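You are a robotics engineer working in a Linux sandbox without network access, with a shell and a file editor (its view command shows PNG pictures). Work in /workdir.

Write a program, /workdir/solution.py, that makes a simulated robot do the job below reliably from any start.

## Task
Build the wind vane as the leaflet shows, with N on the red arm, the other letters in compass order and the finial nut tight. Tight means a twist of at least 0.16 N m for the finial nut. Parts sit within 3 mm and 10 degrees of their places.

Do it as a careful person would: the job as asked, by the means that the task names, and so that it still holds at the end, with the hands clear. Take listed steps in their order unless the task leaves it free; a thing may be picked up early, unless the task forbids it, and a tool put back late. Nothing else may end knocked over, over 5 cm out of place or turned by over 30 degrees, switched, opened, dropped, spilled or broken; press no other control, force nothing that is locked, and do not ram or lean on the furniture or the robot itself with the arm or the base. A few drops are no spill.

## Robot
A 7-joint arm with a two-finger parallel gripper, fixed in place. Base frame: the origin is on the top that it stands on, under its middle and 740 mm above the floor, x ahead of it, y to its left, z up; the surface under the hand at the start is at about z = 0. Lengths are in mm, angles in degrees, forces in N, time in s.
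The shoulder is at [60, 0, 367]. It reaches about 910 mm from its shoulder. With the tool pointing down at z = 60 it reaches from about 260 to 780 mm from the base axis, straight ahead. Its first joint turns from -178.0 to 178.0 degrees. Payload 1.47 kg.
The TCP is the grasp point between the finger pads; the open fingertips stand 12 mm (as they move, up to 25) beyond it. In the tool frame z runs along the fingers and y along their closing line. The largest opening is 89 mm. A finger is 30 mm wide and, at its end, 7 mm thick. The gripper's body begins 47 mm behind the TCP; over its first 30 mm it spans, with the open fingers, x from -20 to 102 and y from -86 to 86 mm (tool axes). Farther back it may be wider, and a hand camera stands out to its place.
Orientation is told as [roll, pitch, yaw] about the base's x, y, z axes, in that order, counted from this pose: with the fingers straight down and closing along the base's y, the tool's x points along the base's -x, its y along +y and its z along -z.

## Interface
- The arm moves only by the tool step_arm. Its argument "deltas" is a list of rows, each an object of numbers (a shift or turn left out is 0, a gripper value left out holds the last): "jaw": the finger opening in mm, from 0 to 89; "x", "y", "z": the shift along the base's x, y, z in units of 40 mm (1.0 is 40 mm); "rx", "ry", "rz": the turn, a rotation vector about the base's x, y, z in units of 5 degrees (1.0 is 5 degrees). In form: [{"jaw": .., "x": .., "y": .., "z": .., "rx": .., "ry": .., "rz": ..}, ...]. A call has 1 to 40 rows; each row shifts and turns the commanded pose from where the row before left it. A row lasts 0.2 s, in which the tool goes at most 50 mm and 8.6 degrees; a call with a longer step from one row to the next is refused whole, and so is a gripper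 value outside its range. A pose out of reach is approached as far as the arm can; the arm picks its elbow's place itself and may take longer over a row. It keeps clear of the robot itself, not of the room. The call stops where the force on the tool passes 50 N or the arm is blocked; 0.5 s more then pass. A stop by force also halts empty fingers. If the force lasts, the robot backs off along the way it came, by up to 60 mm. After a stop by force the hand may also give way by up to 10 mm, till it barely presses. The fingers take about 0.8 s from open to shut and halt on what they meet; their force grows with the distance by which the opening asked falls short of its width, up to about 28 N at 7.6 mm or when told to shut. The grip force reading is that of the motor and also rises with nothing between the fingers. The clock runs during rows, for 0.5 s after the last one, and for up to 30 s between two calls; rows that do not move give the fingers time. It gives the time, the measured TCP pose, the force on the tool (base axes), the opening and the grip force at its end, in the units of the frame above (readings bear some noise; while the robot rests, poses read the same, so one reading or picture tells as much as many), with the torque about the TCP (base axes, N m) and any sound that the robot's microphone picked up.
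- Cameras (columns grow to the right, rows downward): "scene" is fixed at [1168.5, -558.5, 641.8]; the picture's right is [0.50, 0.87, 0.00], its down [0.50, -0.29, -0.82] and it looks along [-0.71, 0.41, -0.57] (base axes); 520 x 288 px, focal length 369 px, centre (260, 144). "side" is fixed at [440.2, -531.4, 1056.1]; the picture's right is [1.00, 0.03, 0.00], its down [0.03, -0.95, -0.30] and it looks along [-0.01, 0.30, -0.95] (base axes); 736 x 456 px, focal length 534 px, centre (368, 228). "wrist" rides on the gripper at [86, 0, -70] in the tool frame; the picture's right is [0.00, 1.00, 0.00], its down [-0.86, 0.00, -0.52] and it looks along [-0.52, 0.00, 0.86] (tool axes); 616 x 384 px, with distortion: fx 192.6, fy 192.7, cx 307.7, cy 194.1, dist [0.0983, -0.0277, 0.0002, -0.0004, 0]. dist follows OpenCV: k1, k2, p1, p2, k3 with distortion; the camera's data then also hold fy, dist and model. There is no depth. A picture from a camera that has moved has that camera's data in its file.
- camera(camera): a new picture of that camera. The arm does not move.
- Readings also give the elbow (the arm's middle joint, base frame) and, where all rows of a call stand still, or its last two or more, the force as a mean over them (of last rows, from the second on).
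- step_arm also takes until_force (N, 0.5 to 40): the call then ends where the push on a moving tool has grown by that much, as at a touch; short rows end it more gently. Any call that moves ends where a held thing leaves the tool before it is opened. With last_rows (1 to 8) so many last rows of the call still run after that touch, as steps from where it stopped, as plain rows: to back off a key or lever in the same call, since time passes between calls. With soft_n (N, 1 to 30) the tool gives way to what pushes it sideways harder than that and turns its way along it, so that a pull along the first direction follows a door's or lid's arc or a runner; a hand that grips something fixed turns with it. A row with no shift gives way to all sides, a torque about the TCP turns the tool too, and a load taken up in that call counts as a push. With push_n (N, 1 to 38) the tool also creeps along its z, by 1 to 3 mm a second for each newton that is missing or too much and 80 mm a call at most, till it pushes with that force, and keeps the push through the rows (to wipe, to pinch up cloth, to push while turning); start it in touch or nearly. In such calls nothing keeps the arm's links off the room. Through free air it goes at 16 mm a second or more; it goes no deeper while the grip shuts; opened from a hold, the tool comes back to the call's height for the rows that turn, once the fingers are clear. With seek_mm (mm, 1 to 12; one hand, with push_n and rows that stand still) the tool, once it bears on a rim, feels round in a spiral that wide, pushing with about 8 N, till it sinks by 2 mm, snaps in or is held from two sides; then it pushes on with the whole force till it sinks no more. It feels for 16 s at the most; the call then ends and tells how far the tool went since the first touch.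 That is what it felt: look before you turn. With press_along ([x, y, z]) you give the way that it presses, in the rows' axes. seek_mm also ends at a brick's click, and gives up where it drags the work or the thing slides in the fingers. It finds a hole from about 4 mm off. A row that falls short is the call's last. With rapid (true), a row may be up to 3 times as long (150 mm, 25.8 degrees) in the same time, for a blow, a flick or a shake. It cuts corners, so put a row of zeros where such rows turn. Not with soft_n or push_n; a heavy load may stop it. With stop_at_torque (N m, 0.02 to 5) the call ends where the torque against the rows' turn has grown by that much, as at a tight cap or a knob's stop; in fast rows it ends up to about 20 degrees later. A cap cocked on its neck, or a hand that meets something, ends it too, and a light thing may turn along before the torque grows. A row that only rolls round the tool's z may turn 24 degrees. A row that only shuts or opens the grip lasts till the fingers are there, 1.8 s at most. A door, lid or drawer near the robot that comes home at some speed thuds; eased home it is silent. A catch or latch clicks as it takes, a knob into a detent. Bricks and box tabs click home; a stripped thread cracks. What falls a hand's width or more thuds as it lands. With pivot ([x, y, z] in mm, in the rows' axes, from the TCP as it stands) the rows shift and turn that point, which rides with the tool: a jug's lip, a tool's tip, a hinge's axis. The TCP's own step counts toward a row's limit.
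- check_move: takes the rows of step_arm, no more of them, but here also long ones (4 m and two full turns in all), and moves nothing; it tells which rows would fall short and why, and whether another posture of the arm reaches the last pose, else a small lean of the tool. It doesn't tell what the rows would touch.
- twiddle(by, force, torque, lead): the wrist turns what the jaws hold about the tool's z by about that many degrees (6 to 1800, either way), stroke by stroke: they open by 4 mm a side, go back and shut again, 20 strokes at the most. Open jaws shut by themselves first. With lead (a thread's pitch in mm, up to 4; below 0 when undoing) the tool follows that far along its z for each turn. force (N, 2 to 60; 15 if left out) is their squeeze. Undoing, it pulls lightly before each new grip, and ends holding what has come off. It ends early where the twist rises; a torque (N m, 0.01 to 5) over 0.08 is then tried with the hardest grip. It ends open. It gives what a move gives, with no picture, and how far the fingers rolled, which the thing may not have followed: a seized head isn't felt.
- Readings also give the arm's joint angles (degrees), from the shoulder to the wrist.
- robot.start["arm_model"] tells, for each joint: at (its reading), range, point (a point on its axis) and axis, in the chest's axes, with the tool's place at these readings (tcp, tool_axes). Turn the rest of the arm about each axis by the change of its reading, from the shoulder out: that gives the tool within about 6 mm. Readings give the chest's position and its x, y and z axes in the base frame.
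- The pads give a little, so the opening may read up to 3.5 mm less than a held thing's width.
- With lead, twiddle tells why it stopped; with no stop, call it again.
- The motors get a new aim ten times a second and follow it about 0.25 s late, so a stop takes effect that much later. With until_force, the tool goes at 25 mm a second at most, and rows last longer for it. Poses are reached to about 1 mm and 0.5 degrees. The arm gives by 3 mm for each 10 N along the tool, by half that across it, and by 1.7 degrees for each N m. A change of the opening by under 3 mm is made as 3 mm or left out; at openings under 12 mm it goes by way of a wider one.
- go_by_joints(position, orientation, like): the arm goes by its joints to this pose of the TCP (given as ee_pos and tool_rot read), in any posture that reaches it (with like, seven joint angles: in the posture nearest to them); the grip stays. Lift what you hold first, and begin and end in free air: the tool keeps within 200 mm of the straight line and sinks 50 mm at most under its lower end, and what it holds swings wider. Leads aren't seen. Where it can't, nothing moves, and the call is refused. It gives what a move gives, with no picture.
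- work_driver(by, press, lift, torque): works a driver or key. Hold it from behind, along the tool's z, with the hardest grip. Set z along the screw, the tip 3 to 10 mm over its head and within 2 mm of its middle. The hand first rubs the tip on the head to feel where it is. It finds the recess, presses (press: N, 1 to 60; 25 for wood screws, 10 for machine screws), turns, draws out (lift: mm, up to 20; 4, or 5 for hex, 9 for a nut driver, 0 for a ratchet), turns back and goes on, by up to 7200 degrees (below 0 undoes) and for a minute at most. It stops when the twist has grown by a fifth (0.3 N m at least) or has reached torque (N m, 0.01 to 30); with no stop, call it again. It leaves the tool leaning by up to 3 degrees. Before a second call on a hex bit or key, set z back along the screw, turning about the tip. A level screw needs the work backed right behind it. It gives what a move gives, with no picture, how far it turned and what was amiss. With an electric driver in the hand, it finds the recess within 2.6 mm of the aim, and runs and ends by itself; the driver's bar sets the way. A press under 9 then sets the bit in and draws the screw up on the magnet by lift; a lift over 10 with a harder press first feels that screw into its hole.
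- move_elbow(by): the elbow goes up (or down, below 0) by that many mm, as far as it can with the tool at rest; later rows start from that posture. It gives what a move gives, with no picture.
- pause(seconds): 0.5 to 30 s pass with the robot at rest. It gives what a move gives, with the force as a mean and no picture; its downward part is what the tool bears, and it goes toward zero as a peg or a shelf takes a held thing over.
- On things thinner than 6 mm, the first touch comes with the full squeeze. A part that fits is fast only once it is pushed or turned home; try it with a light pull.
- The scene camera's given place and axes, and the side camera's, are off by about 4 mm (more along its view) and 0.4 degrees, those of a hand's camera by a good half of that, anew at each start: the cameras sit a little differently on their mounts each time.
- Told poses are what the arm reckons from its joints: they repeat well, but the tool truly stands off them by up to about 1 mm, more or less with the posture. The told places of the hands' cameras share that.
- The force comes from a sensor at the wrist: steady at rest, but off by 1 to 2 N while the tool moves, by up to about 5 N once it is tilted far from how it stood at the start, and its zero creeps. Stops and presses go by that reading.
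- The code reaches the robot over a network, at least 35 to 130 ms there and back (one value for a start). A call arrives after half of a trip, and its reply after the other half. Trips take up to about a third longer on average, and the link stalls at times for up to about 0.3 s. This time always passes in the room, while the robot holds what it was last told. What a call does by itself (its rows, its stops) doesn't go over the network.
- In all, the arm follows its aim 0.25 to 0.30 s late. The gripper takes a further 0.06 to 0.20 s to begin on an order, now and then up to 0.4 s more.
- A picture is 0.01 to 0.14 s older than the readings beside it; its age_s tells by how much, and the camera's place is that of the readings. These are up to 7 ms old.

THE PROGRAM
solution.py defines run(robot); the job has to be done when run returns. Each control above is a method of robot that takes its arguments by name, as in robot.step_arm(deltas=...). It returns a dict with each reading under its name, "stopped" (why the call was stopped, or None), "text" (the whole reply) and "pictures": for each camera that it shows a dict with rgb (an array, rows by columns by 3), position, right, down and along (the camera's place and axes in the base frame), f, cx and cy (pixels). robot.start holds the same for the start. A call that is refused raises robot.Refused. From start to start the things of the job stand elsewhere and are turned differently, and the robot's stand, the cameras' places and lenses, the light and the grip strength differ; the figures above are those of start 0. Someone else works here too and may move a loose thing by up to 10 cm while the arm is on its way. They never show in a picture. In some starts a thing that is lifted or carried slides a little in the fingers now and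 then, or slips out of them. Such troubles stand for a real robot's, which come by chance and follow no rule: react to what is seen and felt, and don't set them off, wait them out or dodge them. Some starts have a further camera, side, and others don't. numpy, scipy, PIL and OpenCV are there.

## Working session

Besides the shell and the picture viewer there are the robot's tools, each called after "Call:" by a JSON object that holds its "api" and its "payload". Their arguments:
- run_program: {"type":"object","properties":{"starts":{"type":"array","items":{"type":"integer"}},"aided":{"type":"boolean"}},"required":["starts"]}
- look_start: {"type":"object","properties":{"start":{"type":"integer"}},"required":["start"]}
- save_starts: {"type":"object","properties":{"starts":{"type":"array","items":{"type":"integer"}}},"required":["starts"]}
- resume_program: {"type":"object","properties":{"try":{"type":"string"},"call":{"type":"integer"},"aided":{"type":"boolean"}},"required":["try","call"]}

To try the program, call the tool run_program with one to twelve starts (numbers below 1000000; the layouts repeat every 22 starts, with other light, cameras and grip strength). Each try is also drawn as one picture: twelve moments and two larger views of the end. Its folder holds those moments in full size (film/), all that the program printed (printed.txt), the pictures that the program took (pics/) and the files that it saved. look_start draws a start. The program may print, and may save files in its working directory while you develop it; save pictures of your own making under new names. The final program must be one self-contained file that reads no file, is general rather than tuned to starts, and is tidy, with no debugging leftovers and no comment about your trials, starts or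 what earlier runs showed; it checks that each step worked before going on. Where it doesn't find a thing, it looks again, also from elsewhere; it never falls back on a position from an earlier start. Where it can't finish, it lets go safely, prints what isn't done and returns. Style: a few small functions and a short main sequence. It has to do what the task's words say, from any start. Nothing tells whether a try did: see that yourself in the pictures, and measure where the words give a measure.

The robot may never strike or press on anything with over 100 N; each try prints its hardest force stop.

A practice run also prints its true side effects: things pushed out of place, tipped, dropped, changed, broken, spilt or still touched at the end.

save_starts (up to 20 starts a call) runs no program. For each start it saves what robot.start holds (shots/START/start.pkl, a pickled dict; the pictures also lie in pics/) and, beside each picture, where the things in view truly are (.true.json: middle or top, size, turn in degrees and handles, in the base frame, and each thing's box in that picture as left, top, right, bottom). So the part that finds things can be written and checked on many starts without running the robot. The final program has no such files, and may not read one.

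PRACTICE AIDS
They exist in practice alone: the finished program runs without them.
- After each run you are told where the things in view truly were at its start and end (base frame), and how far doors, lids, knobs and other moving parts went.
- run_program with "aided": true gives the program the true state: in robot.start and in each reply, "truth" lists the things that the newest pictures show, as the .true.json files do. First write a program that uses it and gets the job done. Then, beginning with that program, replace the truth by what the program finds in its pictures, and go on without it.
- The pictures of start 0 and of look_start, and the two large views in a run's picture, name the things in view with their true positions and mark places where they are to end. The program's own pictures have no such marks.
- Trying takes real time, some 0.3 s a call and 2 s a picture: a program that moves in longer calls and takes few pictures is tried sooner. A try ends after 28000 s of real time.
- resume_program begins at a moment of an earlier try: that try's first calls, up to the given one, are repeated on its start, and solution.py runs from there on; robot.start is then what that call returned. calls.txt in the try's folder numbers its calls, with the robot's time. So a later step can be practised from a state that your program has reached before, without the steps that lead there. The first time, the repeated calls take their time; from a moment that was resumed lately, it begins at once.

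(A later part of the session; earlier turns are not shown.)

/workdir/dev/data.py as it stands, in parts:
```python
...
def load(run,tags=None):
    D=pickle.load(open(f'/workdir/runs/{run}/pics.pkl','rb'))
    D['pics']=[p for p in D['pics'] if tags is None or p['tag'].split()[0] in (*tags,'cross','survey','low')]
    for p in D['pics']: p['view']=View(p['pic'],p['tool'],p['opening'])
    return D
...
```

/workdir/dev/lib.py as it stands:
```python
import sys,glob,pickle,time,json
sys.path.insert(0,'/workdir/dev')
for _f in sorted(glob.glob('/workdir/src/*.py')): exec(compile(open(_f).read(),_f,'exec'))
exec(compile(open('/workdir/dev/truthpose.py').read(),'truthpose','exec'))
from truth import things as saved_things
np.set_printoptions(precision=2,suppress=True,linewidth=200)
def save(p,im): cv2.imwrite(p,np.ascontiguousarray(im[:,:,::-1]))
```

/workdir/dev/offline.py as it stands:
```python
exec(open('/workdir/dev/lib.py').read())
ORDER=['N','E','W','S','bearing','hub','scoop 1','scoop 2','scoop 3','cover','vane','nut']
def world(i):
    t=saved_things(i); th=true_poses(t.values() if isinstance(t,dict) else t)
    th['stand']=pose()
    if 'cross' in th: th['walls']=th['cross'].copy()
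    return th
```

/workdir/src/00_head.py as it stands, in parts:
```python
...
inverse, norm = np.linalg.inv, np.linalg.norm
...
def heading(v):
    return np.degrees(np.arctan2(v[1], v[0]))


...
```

```bash
cd /workdir && df -h . | tail -1; du -sh runs; ls runs/023_start22/pics | head -12; ls runs/023_start22/pics | wc -l; cat runs/023_start22/pics/$(ls runs/023_start22/pics | grep wrist.json | sed -n 3p); echo; head -c 900 runs/023_start22/calls.txt; echo; tail -3 runs/023_start22/calls.txt | cut -c1-200; grep -v '^  ' runs/021_start5/log.txt | head -60 | cut -c1-200
```

```text
/dev/vda        252G  3.0G   79G   4% /
1.5G	runs
000_scene.json
000_scene.png
000_side.json
000_side.png
000_wrist.json
000_wrist.png
001_wrist.json
001_wrist.png
005_wrist.json
005_wrist.png
006_scene.json
006_scene.png
120
{"position": [225.9, -223.6, 562.0], "right": [-0.3573, 0.9201, -0.1607], "down": [0.8373, 0.3917, 0.3812], "along": [0.4137, 0.0017, -0.9104], "f": 192.6, "cx": 307.7, "cy": 194.1, "fy": 192.7, "dist": [0.0983, -0.0277, 0.0002, -0.0004, 0], "model": "radial", "age_s": 0.026}
1 0.1 s camera
2 1.2 s step_arm
3 2.9 s step_arm
4 4.3 s go_by_joints
5 4.5 s camera
6 4.6 s camera
7 6.2 s go_by_joints
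8 7.5 s go_by_joints
9 7.6 s camera
10 7.7 s camera
11 9.6 s go_by_joints
12 11.2 s go_by_joints
13 12.8 s go_by_joints
14 14.3 s go_by_joints
15 14.4 s camera
16 14.6 s camera
17 17.1 s go_by_joints
18 17.2 s camera
19 18.8 s go_by_joints
20 21.0 s go_by_joints
21 21.1 s camera
22 23.7 s go_by_joints
23 25.3 s go_by_joints
24 25.5 s camera
25 27.3 s go_by_joints
26 27.4 s camera
27 29.5 s go_by_joints
28 31.2 s go_by_joints
29 33.2 s go_by_joints
30 33.3 s camera
31 35.5 s go_by_joints
32 35.6 s camera
33 37.6 s go_by_joints
34 37.7 s camera
35 39.8 s go_by_joints
36 41.8 s go_by_joints
37 44.6 s go_by_joints
38 44.7 s camera
39 46.8 s go_by_joints
40 46.9 s camera
41 49.0 s go_by_joints
42 49.1 s camera
43 51.7 s go_by_joints
44 51.8 s camera
45 54.2 s go_by_joints
4
158 228.8 s go_by_joints
159 230.8 s go_by_joints
160 231.0 s camera
===== bearing 26 30 30
shut           t=15 [-0.31 -0.75  0.21] F [ 0.2 -0.1  1.1] w 25.9 
lift           t=17 [ 0.49  0.05 45.41] F [ 0.  -0.5  0.1] w 25.9 
near           t=22 [ 0.06  0.07 99.3 ] F [ 0.8 -0.2 -0.7] w 25.9 
fork           t=58 [-0.2   0.22 77.06] F [0.2 0.  0.2] w 12.8 
fork           t=102 [-0.52  0.37 64.93] F [0.  0.1 3.3] w 14.4 
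back           t=124 [-16.84  10.47 114.9 ] F [ 0.6 -0.4 -0.3] w 30.1 
===== hub 54 30 30
shut           t=135 [0.14 0.41 0.21] F [ 1.2 -0.3  0.1] w 52.0 
lift           t=136 [-0.06 -0.29 45.11] F [ 0.7 -0.7 -0.8] w 52.0 
near           t=143 [-0.14 -0.33 88.6 ] F [-0.7 -0.8  0.8] w 52.0 
lowered False
open           t=186 [ 1.26 -0.83 57.9 ] F [-0.5 -0.4  1.3] w 66.4 
back           t=188 [ 16.66 -15.53  90.3 ] F [-0.1 -0.4  1.2] w 66.4 
===== scoop 1 35.6 20 70
shut           t=199 [ 0.3  -0.01  0.58] F [-0.7 -0.3  0.9] w 36.0 
lift           t=201 [-0.5   0.09 45.88] F [-0.6 -0.2  0.6] w 36.0 
near           t=208 [ 0.07  0.11 15.78] F [-0.8 -0.2  2.6] w 36.0 
lowered True
open           t=221 [-0.33 -0.09  0.08] F [-1.   0.1  2.6] w 47.5 
back           t=223 [ 20.17 -36.79  14.98] F [-0.8  0.   2.3] w 47.5 
===== scoop 2 35.6 30 60
shut           t=238 [-1.94 -0.38  2.79] F [ 1.4 -0.4 -0.6] w 0.0 
lift           t=240 [ 0.36  0.92 44.49] F [ 1.3 -0.3 -0.6] w 0.0 
===== scoop 3 35.6 44 71
shut           t=253 [-0.21 -0.04 -0.01] F [ 0.1 -0.1  0.2] w 34.4 
lift           t=255 [ 0.29 -0.14 45.49] F [ 0.4 -0.3 -0.4] w 34.4 
near           t=266 [-0.22  1.33 15.16] F [-2.2  0.   2.8] w 34.4 
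lowered True
open           t=279 [-0.12  0.73 -0.24] F [-2.   0.1  2.7] w 47.5 
back           t=281 [38.48 18.63 14.86] F [-1.6  0.3  2.6] w 47.5 
cover NO PLAN
vane NO PLAN
nut NO PLAN
```

```bash
cd /workdir && sed -n 1,200p runs/021_start12/log.txt | cut -c1-170 | sed -n 1,95p; cat runs/022_start26/printed.txt | tail -5; cat runs/023_start26/printed.txt | tail -5
```

```text
===== bearing 26 30 30
shut           t=13 [0.41 0.25 0.11] F [-0.5  0.2  2.1] w 26.0 
lift           t=15 [-0.59  0.05 43.51] F [-0.1  0.3 -0.7] w 26.0 
   true [([549.0, -135.0, 161.0], 90.0, 0), ([550.0, -135.0, 73.0], -180.0, 0), ([550.0, -135.0, 161.0], 90.0, 0)]
near           t=20 [-0.04  0.06 98.7 ] F [-0.2 -0.2  0. ] w 26.0 
   down        t=22 [ 0.06 -0.04 97.8 ] F [-0.2  0.3 -0.1] w 26.0 
   down        t=23 [ 0.16  0.06 96.9 ] F [-0.2  0.1 -0.2] w 26.0 
   down        t=24 [ 0.46  0.06 96.5 ] F [-0.1  0.1 -0.1] w 26.0 
   down        t=26 [ 0.26  0.16 95.3 ] F [ 0.1 -0.1 -0.1] w 26.0 
   down        t=27 [ 0.36  0.16 95.2 ] F [-0.5  0.3  2.8] w 26.0 
   down        t=28 [ 0.46  0.06 94.8 ] F [-1.4  0.3  4.3] w 26.0 
   circle      t=31 [ 0.66  0.26 94.3 ] F [ 0.  -0.2  3.6] w 26.0 
   down        t=33 [ 0.66  0.26 94.3 ] F [-1.   0.1  5.9] w 26.0 
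   circle      t=36 [ 0.56  0.16 94.  ] F [-1.   0.2  6.1] w 26.0 
   circle      t=40 [ 0.56 -0.14 93.6 ] F [-1.2  0.2  6.1] w 26.0 
   true [([551.0, -135.0, 149.0], 90.0, 0), ([550.0, -135.0, 73.0], -180.0, 0)]
     p [-0. -0.  4.] [-1.1  0.5  6.1] 26.0 0.8
     p [-0. -0.  4.] [ 0.  -0.5  5.2] 26.0 0.9
     p [-0. -0.  4.] [-0.9 -0.5  7.7] 26.0 0.9
     p [ 0.1 -0.   3.9] [-2.5  0.6 10.5] 26.0 0.9
     p [ 0.1 -0.   3.6] [-2.6 -0.2 11.8] 26.0 0.9
     p [-0.  -0.   3.6] [-1.1  0.6 11.6] 26.0 0.9
     p [ 0.2 -0.   3.4] [-1.8  0.7 13.7] 26.0 0.9
     p [ 0.3 -0.1  2.9] [-2.5  0.4 15.2] 26.0 0.9
     p [ 0.1 -0.   2.9] [-0.3  0.5 15.1] 26.0 0.9
     p [-0.2 -0.1  2.8] [-1.1  0.7 16.9] 26.0 0.9
     p [-0.1  0.1  1.8] [-1.4  0.7 17.5] 26.0 0.9
     p [-0.2 -0.1  0.8] [-1.4  0.7 17.2] 26.0 0.9
     p [-0.4  0.1 -0.1] [-1.5  0.5 17.6] 26.0 0.9
   true [([550.0, -135.0, 145.0], 90.0, 0), ([550.0, -135.0, 73.0], -180.0, 0)]
   true [([550.0, -135.0, 145.0], 90.0, 0), ([550.0, -135.0, 73.0], -180.0, 0)]
fork           t=62 [ 0.56  0.6  78.56] F [-0.4 -0.1 -0.1] w 12.9 
     p [ 0.56  0.6  78.56] [0. 0. 0.] 12.9 0.8
     p [-0.54  0.2  77.36] [0.3 0.1 0. ] 12.9 1.8000000000000256
     p [-0.34  0.1  75.16] [0.3 0.2 0.3] 12.9 3.299999999999983
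     p [-0.24 -0.   72.16] [0.2 0.2 0.3] 12.9 4.5
     p [ 1.16 -0.1  70.06] [-2.2  0.   4.8] 12.9 3.1499999999999915
     p [ 1.16 -0.1  70.06] [-2.5  0.2 10. ] 13.1 0.9
     p [ 1.06 -0.1  70.06] [-1.7  0.9 11.1] 13.1 0.9
     p [ 0.96 -0.1  70.06] [ 0.4  0.2 11.5] 13.1 0.9
     p [ 1.06 -0.1  70.06] [-0.7  0.2 13.7] 13.1 0.9
     p [ 0.96 -0.1  70.06] [ 0.   0.8 15.1] 13.1 0.9
     p [ 0.86 -0.   69.96] [ 0.1  0.1 16.6] 13.1 0.9
     p [ 0.86 -0.   69.96] [ 0.3  0.1 16.3] 13.1 0.9
     p [ 0.76 -0.2  69.26] [ 1.5  0.5 16.7] 13.1 1.0500000000000256
     p [ 0.46 -0.1  67.86] [ 1.   0.5 17.3] 13.1 2.1000000000000085
     p [ 0.46 -0.1  65.96] [-0.2 -0.1 17.6] 13.1 2.849999999999966
     p [ 0.46  0.1  63.26] [ 0.4  0.3 17.3] 13.1 4.050000000000026
     p [ 0.56 -0.   59.16] [ 0.6  0.4 17.8] 13.1 5.0
     p [ 0.46 -0.1  54.26] [ 0.8  0.4 17.5] 13.1 5.0
     p [ 0.46 -0.1  48.56] [ 0.8  0.6 17.7] 13.1 5.0
     p [ 0.66  0.1  43.56] [ 0.7  0.6 17.6] 13.1 5.0
     p [ 0.06 -0.   38.96] [ 1.4 -0.2 17.6] 13.1 5.0
     p [ 0.46  0.1  32.86] [ 0.7  0.1 17.6] 13.1 5.0
     p [ 0.56  0.1  28.46] [ 1.1 -0.7 17.5] 13.1 5.0
     p [ 0.46 -0.2  23.46] [ 0.8  0.7 17.4] 13.1 5.0
     p [ 0.26  0.1  17.96] [ 0.9 -0.5 17.6] 13.1 5.0
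     p [ 0.66 -0.   12.06] [ 0.4  0.1 17.5] 13.1 5.0
     p [ 0.16 -0.    7.56] [ 1.2 -0.1 17.8] 13.1 4.556847560410233
     p [0.56 0.1  3.46] [ 0.8 -0.4 17.3] 13.1 0.9
     p [0.36 0.1  2.36] [ 2.  -0.1 17.4] 13.1 0.9
     p [ 0.26 -0.1   1.06] [ 0.9  0.2 17.5] 13.1 0.9
     p [ 0.06 -0.    0.96] [ 2.  -0.2 17.4] 13.1 0.9
     p [ 0.56 -0.2  -0.84] [ 0.5  0.2 17.6] 13.1 0.9
   true [([550.0, -135.0, 74.0], 90.0, 1), ([550.0, -135.0, 73.0], -180.0, 0)]
fork           t=110 [-1.59  0.58 26.13] F [-0.2 -0.1  0.1] w 12.9 
     p [-1.59  0.58 26.13] [0.2 0.  0.2] 12.9 0.8
     p [-0.79  1.08 25.13] [0.  0.2 0.4] 12.9 1.5
     p [-0.29 -0.02 23.93] [0.2 0.  0.1] 12.9 1.8000000000000043
     p [-0.29 -0.02 21.83] [0.1 0.  0.6] 12.9 3.1499999999999915
     p [ 0.11 -0.22 21.73] [-1.9  0.1  6.7] 12.9 0.9
     p [ 0.21 -0.22 21.63] [-2.7 -0.5  9.3] 13.1 0.9
     p [ 0.21 -0.22 21.63] [-2.   0.  10.7] 13.1 0.9
     p [ 0.21 -0.22 21.63] [-2.9  0.  13. ] 13.1 0.9
     p [ 0.21 -0.22 21.63] [-2.7  0.1 13.1] 13.1 0.9
     p [ 0.01 -0.12 21.63] [-1.2 -0.2 14.1] 12.9 0.9
     p [ 0.01 -0.12 21.63] [-1.9 -0.2 16.1] 12.9 0.9
     p [ 0.21 -0.22 21.23] [-2.2  0.  17.3] 12.9 0.9
     p [ 0.11 -0.22 21.13] [-0.8  0.6 17.5] 12.9 0.9
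     p [ 0.01 -0.22 20.03] [-0.6  0.7 17.4] 12.9 1.6499999999999915
     p [-0.09 -0.42 18.23] [-0.4 -0.4 17.4] 12.9 2.6999999999999957
     p [ 0.21  0.08 15.83] [-1.3 -0.2 17.5] 12.9 3.6000000000000085
     p [ 0.21  0.28 11.83] [-0.9  0.1 17.9] 12.9 5.0
     p [0.21 0.28 7.83] [-0.6 -0.5 18.9] 12.9 4.833275088579228
     p [0.31 0.28 7.83] [-4.   1.8 28.8] 13.1 0.9
     p [0.31 0.28 7.83] [-4.4  0.9 30.7] 13.1 0.9
     p [0.31 0.28 7.83] [-3.   1.5 32.1] 13.1 0.9
     p [0.31 0.28 7.83] [-0.9  1.  33.1] 13.1 0.9
     p [0.41 0.28 7.83] [-1.8  1.1 35.5] 13.1 0.9
     p [0.41 0.28 7.73] [-3.   1.2 37.7] 13.1 0.9
     p [0.41 0.18 7.73] [-1.3  2.  39.1] 13.1 0.9
   true [([550.0, -134.0, 60.0], 90.0, 4), ([549.0, -134.0, 73.0], -180.0, 0)]
back           t=147 [-19.14 -18.74  48.2 ] F [-0.3  0.  -0.1] w 29.9 
   true [([549.0, -134.0, 59.0], 90.0, 2), ([549.0, -134.0, 73.0], -180.0, 0)]
hub NO PLAN
  File "solution.py", line 625, in run
    cross = true_poses(seen.values())['cross']
            ~~~~~~~~~~~~~~~~~~~~~~~~~^^^^^^^^^
KeyError: 'cross'
  File "solution.py", line 626, in run
    cross = true_poses(seen.values())['cross']
            ~~~~~~~~~~~~~~~~~~~~~~~~~^^^^^^^^^
KeyError: 'cross'
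```

```bash
cd /workdir && cat > /tmp/w.py <<'E'
exec(open('/workdir/dev/offline.py').read())
for i in range(22):
    th=world(i)
    if 'cross' not in th: continue
    C=th['cross']; b=inverse(C)[:3,3]
    L=inverse(C)@th['leaflet'] if 'leaflet' in th else None
    print(i,'cross',C[:2,3],'yaw %.0f'%heading(C[:3,0]),'base in cross',b[:2],'wall dist %.0f'%(b[0]+700), '' if L is None else (L[:2,3],round(heading(L[:3,0]))))
E
python /tmp/w.py; python - <<'E'
import pickle
s=pickle.load(open('/workdir/shots/0/start.pkl','rb')); print(list(s.keys()))
E
```

```text
0 cross [ 450. -115.] yaw 0 base in cross [-450.  115.] wall dist 250 (array([-95., 340.]), 9)
1 cross [ 450. -135.] yaw -180 base in cross [ 450. -135.] wall dist 1150 (array([-28., 336.]), 5)
2 cross [ 506. -201.] yaw 135 base in cross [499.92 215.67] wall dist 1200 
3 cross [ 550. -135.] yaw -180 base in cross [ 550. -135.] wall dist 1250 (array([-18., 333.]), -3)
4 cross [484. 293.] yaw -135 base in cross [ 549.42 -135.06] wall dist 1249 (array([-29.7 , 353.55]), -1)
5 cross [ 350. -215.] yaw 0 base in cross [-350.  215.] wall dist 350 
6 cross [ 343. -223.] yaw -45 base in cross [-400.22  -84.85] wall dist 300 
7 cross [470. 166.] yaw 45 base in cross [-449.72  214.96] wall dist 250 (array([ -2.83, 333.75]), -8)
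8 cross [435. 202.] yaw 45 base in cross [-450.43  164.76] wall dist 250 (array([ -2.12, 344.36]), -5)
9 cross [550. -35.] yaw -180 base in cross [550. -35.] wall dist 1250 (array([-26., 338.]), -5)
10 cross [435. 131.] yaw 45 base in cross [-400.22  214.96] wall dist 300 
11 cross [364.  60.] yaw 45 base in cross [-299.81  214.96] wall dist 400 (array([135.06, 297.69]), 24)
12 cross [ 550. -135.] yaw -180 base in cross [ 550. -135.] wall dist 1250 
13 cross [550. 165.] yaw 180 base in cross [550. 165.] wall dist 1250 (array([-21., 351.]), 0)
14 cross [550. -35.] yaw -180 base in cross [550. -35.] wall dist 1250 
15 cross [550. -35.] yaw -180 base in cross [550. -35.] wall dist 1250 (array([-93., 337.]), 2)
16 cross [470. 166.] yaw 45 base in cross [-449.72  214.96] wall dist 250 
17 cross [399. 166.] yaw 45 base in cross [-399.52  164.76] wall dist 300 
18 cross [435. 202.] yaw 45 base in cross [-450.43  164.76] wall dist 250 
20 cross [ 450. -135.] yaw -180 base in cross [ 450. -135.] wall dist 1150 (array([-81., 321.]), -3)
21 cross [470. 166.] yaw 45 base in cross [-449.72  214.96] wall dist 250 
['stopped', 'text', 'clock', 'ee_pos', 'tool_rot', 'wrist_force', 'moment', 'gripper_width', 'gripper_force', 'joint angles', 'elbow', 'chest position', 'chest axes', 'pictures', 'arm_model']
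```

```bash
cd /workdir && grep -A3 twiddle runs/021_start18/log.txt | cut -c1-420 | head -24; grep -n "twiddle" runs/021_start18/calls.txt; tail -c 1500 runs/021_start18/printed.txt; ls runs/021_start18
```

```text
Traceback (most recent call last):
  File "solution.py", line 645, in run
    travel(arm, Space(th), hand_balls(p.hold.opening), *path); snap(arm, name + ' hover')
    ~~~~~~^^^^^^^^^^^^^^^^^^^^^^^^^^^^^^^^^^^^^^^^^^^^^^^^^^^
  File "solution.py", line 616, in travel
    if stop: raise Trouble(stop)
             ^^^^^^^^^^^^^^^^^^^
<run_path>.Trouble: the arm was blocked (forearm on something outside); the commanded pose is now the measured one
calls.txt
film
film.png
log.txt
pics
printed.txt
solution.py
```

```bash
cd /workdir && grep -l twiddle runs/*/calls.txt; grep -h -A3 "^twiddle" runs/021_start7/log.txt | cut -c1-520 | head -24; grep -h -B1 "twiddle" runs/021_start7/calls.txt
```

```text
runs/021_start12/calls.txt
```

```bash
cd /workdir && grep -A30 "===== nut" runs/021_start12/log.txt | cut -c1-620 ; grep -B1 "twiddle" runs/021_start12/calls.txt
```

```text
===== nut 28 0 0
shut           t=275 [ 0.1   0.8  -0.07] F [-0.4  0.8  0.3] w 28.3 
lift           t=277 [ 0.4  -1.2  44.93] F [-0.5 -0.1 -1.1] w 28.3 
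   true [([548.0, -133.0, 170.0], -60.0, 0), ([549.0, -134.0, 73.0], -180.0, 0)]
near           t=284 [ 1.1  -0.26 15.7 ] F [-0.4  0.2 -0.8] w 28.3 
      [ 1.1  -0.16 15.8 ] [0. 0. 0.] 28.3 0.4
      [ 0.9  -0.26 14.3 ] [-0.1 -0.1 -0.1] 28.3 0.4
      [ 0.8  -0.06 12.7 ] [-0.1  0.1  0. ] 28.3 0.4
      [ 0.9  -0.26 11.7 ] [-0.3 -0.2  0. ] 28.3 0.4
      [ 0.9  -0.26 11.4 ] [-0.3  0.   0. ] 28.3 0.4
      [ 0.8  -0.26 10.1 ] [-0.3  0.1  0. ] 28.3 0.4
      [ 0.5  -0.16  8.8 ] [-0.3 -0.2  0.2] 28.3 0.4
   true [([550.0, -134.0, 157.0], -60.0, 1), ([549.0, -134.0, 73.0], -180.0, 0)]
twiddle        t=321 [-0.   -0.36  7.  ] F [-0.7  0.2 -0.3] w 42.3 
clock: 320.7
ee_pos: [549.2, -134.3, 170.1]
tool_rot: [-0.4, -0.3, 29.8]
wrist_force: [-0.7, 0.2, -0.3]
mean force: [-0.65, 0.21, -0.14]
moment: [-0.03, -0.13, 0.0]
gripper_width: 42.3
gripper_force: 0.1
joint angles: [28.2, 27.5, -45.9, 118.6, 28.1, 44.5, 115.3]
elbow: [225.9, 46.2, 610.0]
chest position: [0.0, 0.0, 367.1]
chest axes: [[1.0, 0.0, 0.0], [0.0, 1.0, 0.0], [0.0, 0.0, 1.0]]
fingers rolled: 360.0
strokes: 3
   true [([549.0, -134.0, 155.0], -60.0, 0), ([549.0, -134.0, 73.0], -180.0, 0)]
twiddle        t=382 [0.8  0.04 3.4 ] F [-0.5  0.2 -0.1] w 42.3 
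clock: 381.9
249 293.4 s camera
250 320.7 s twiddle
--
252 320.9 s camera
253 381.9 s twiddle
--
255 382.1 s camera
256 451.1 s twiddle
--
258 451.3 s camera
259 463.0 s twiddle
```

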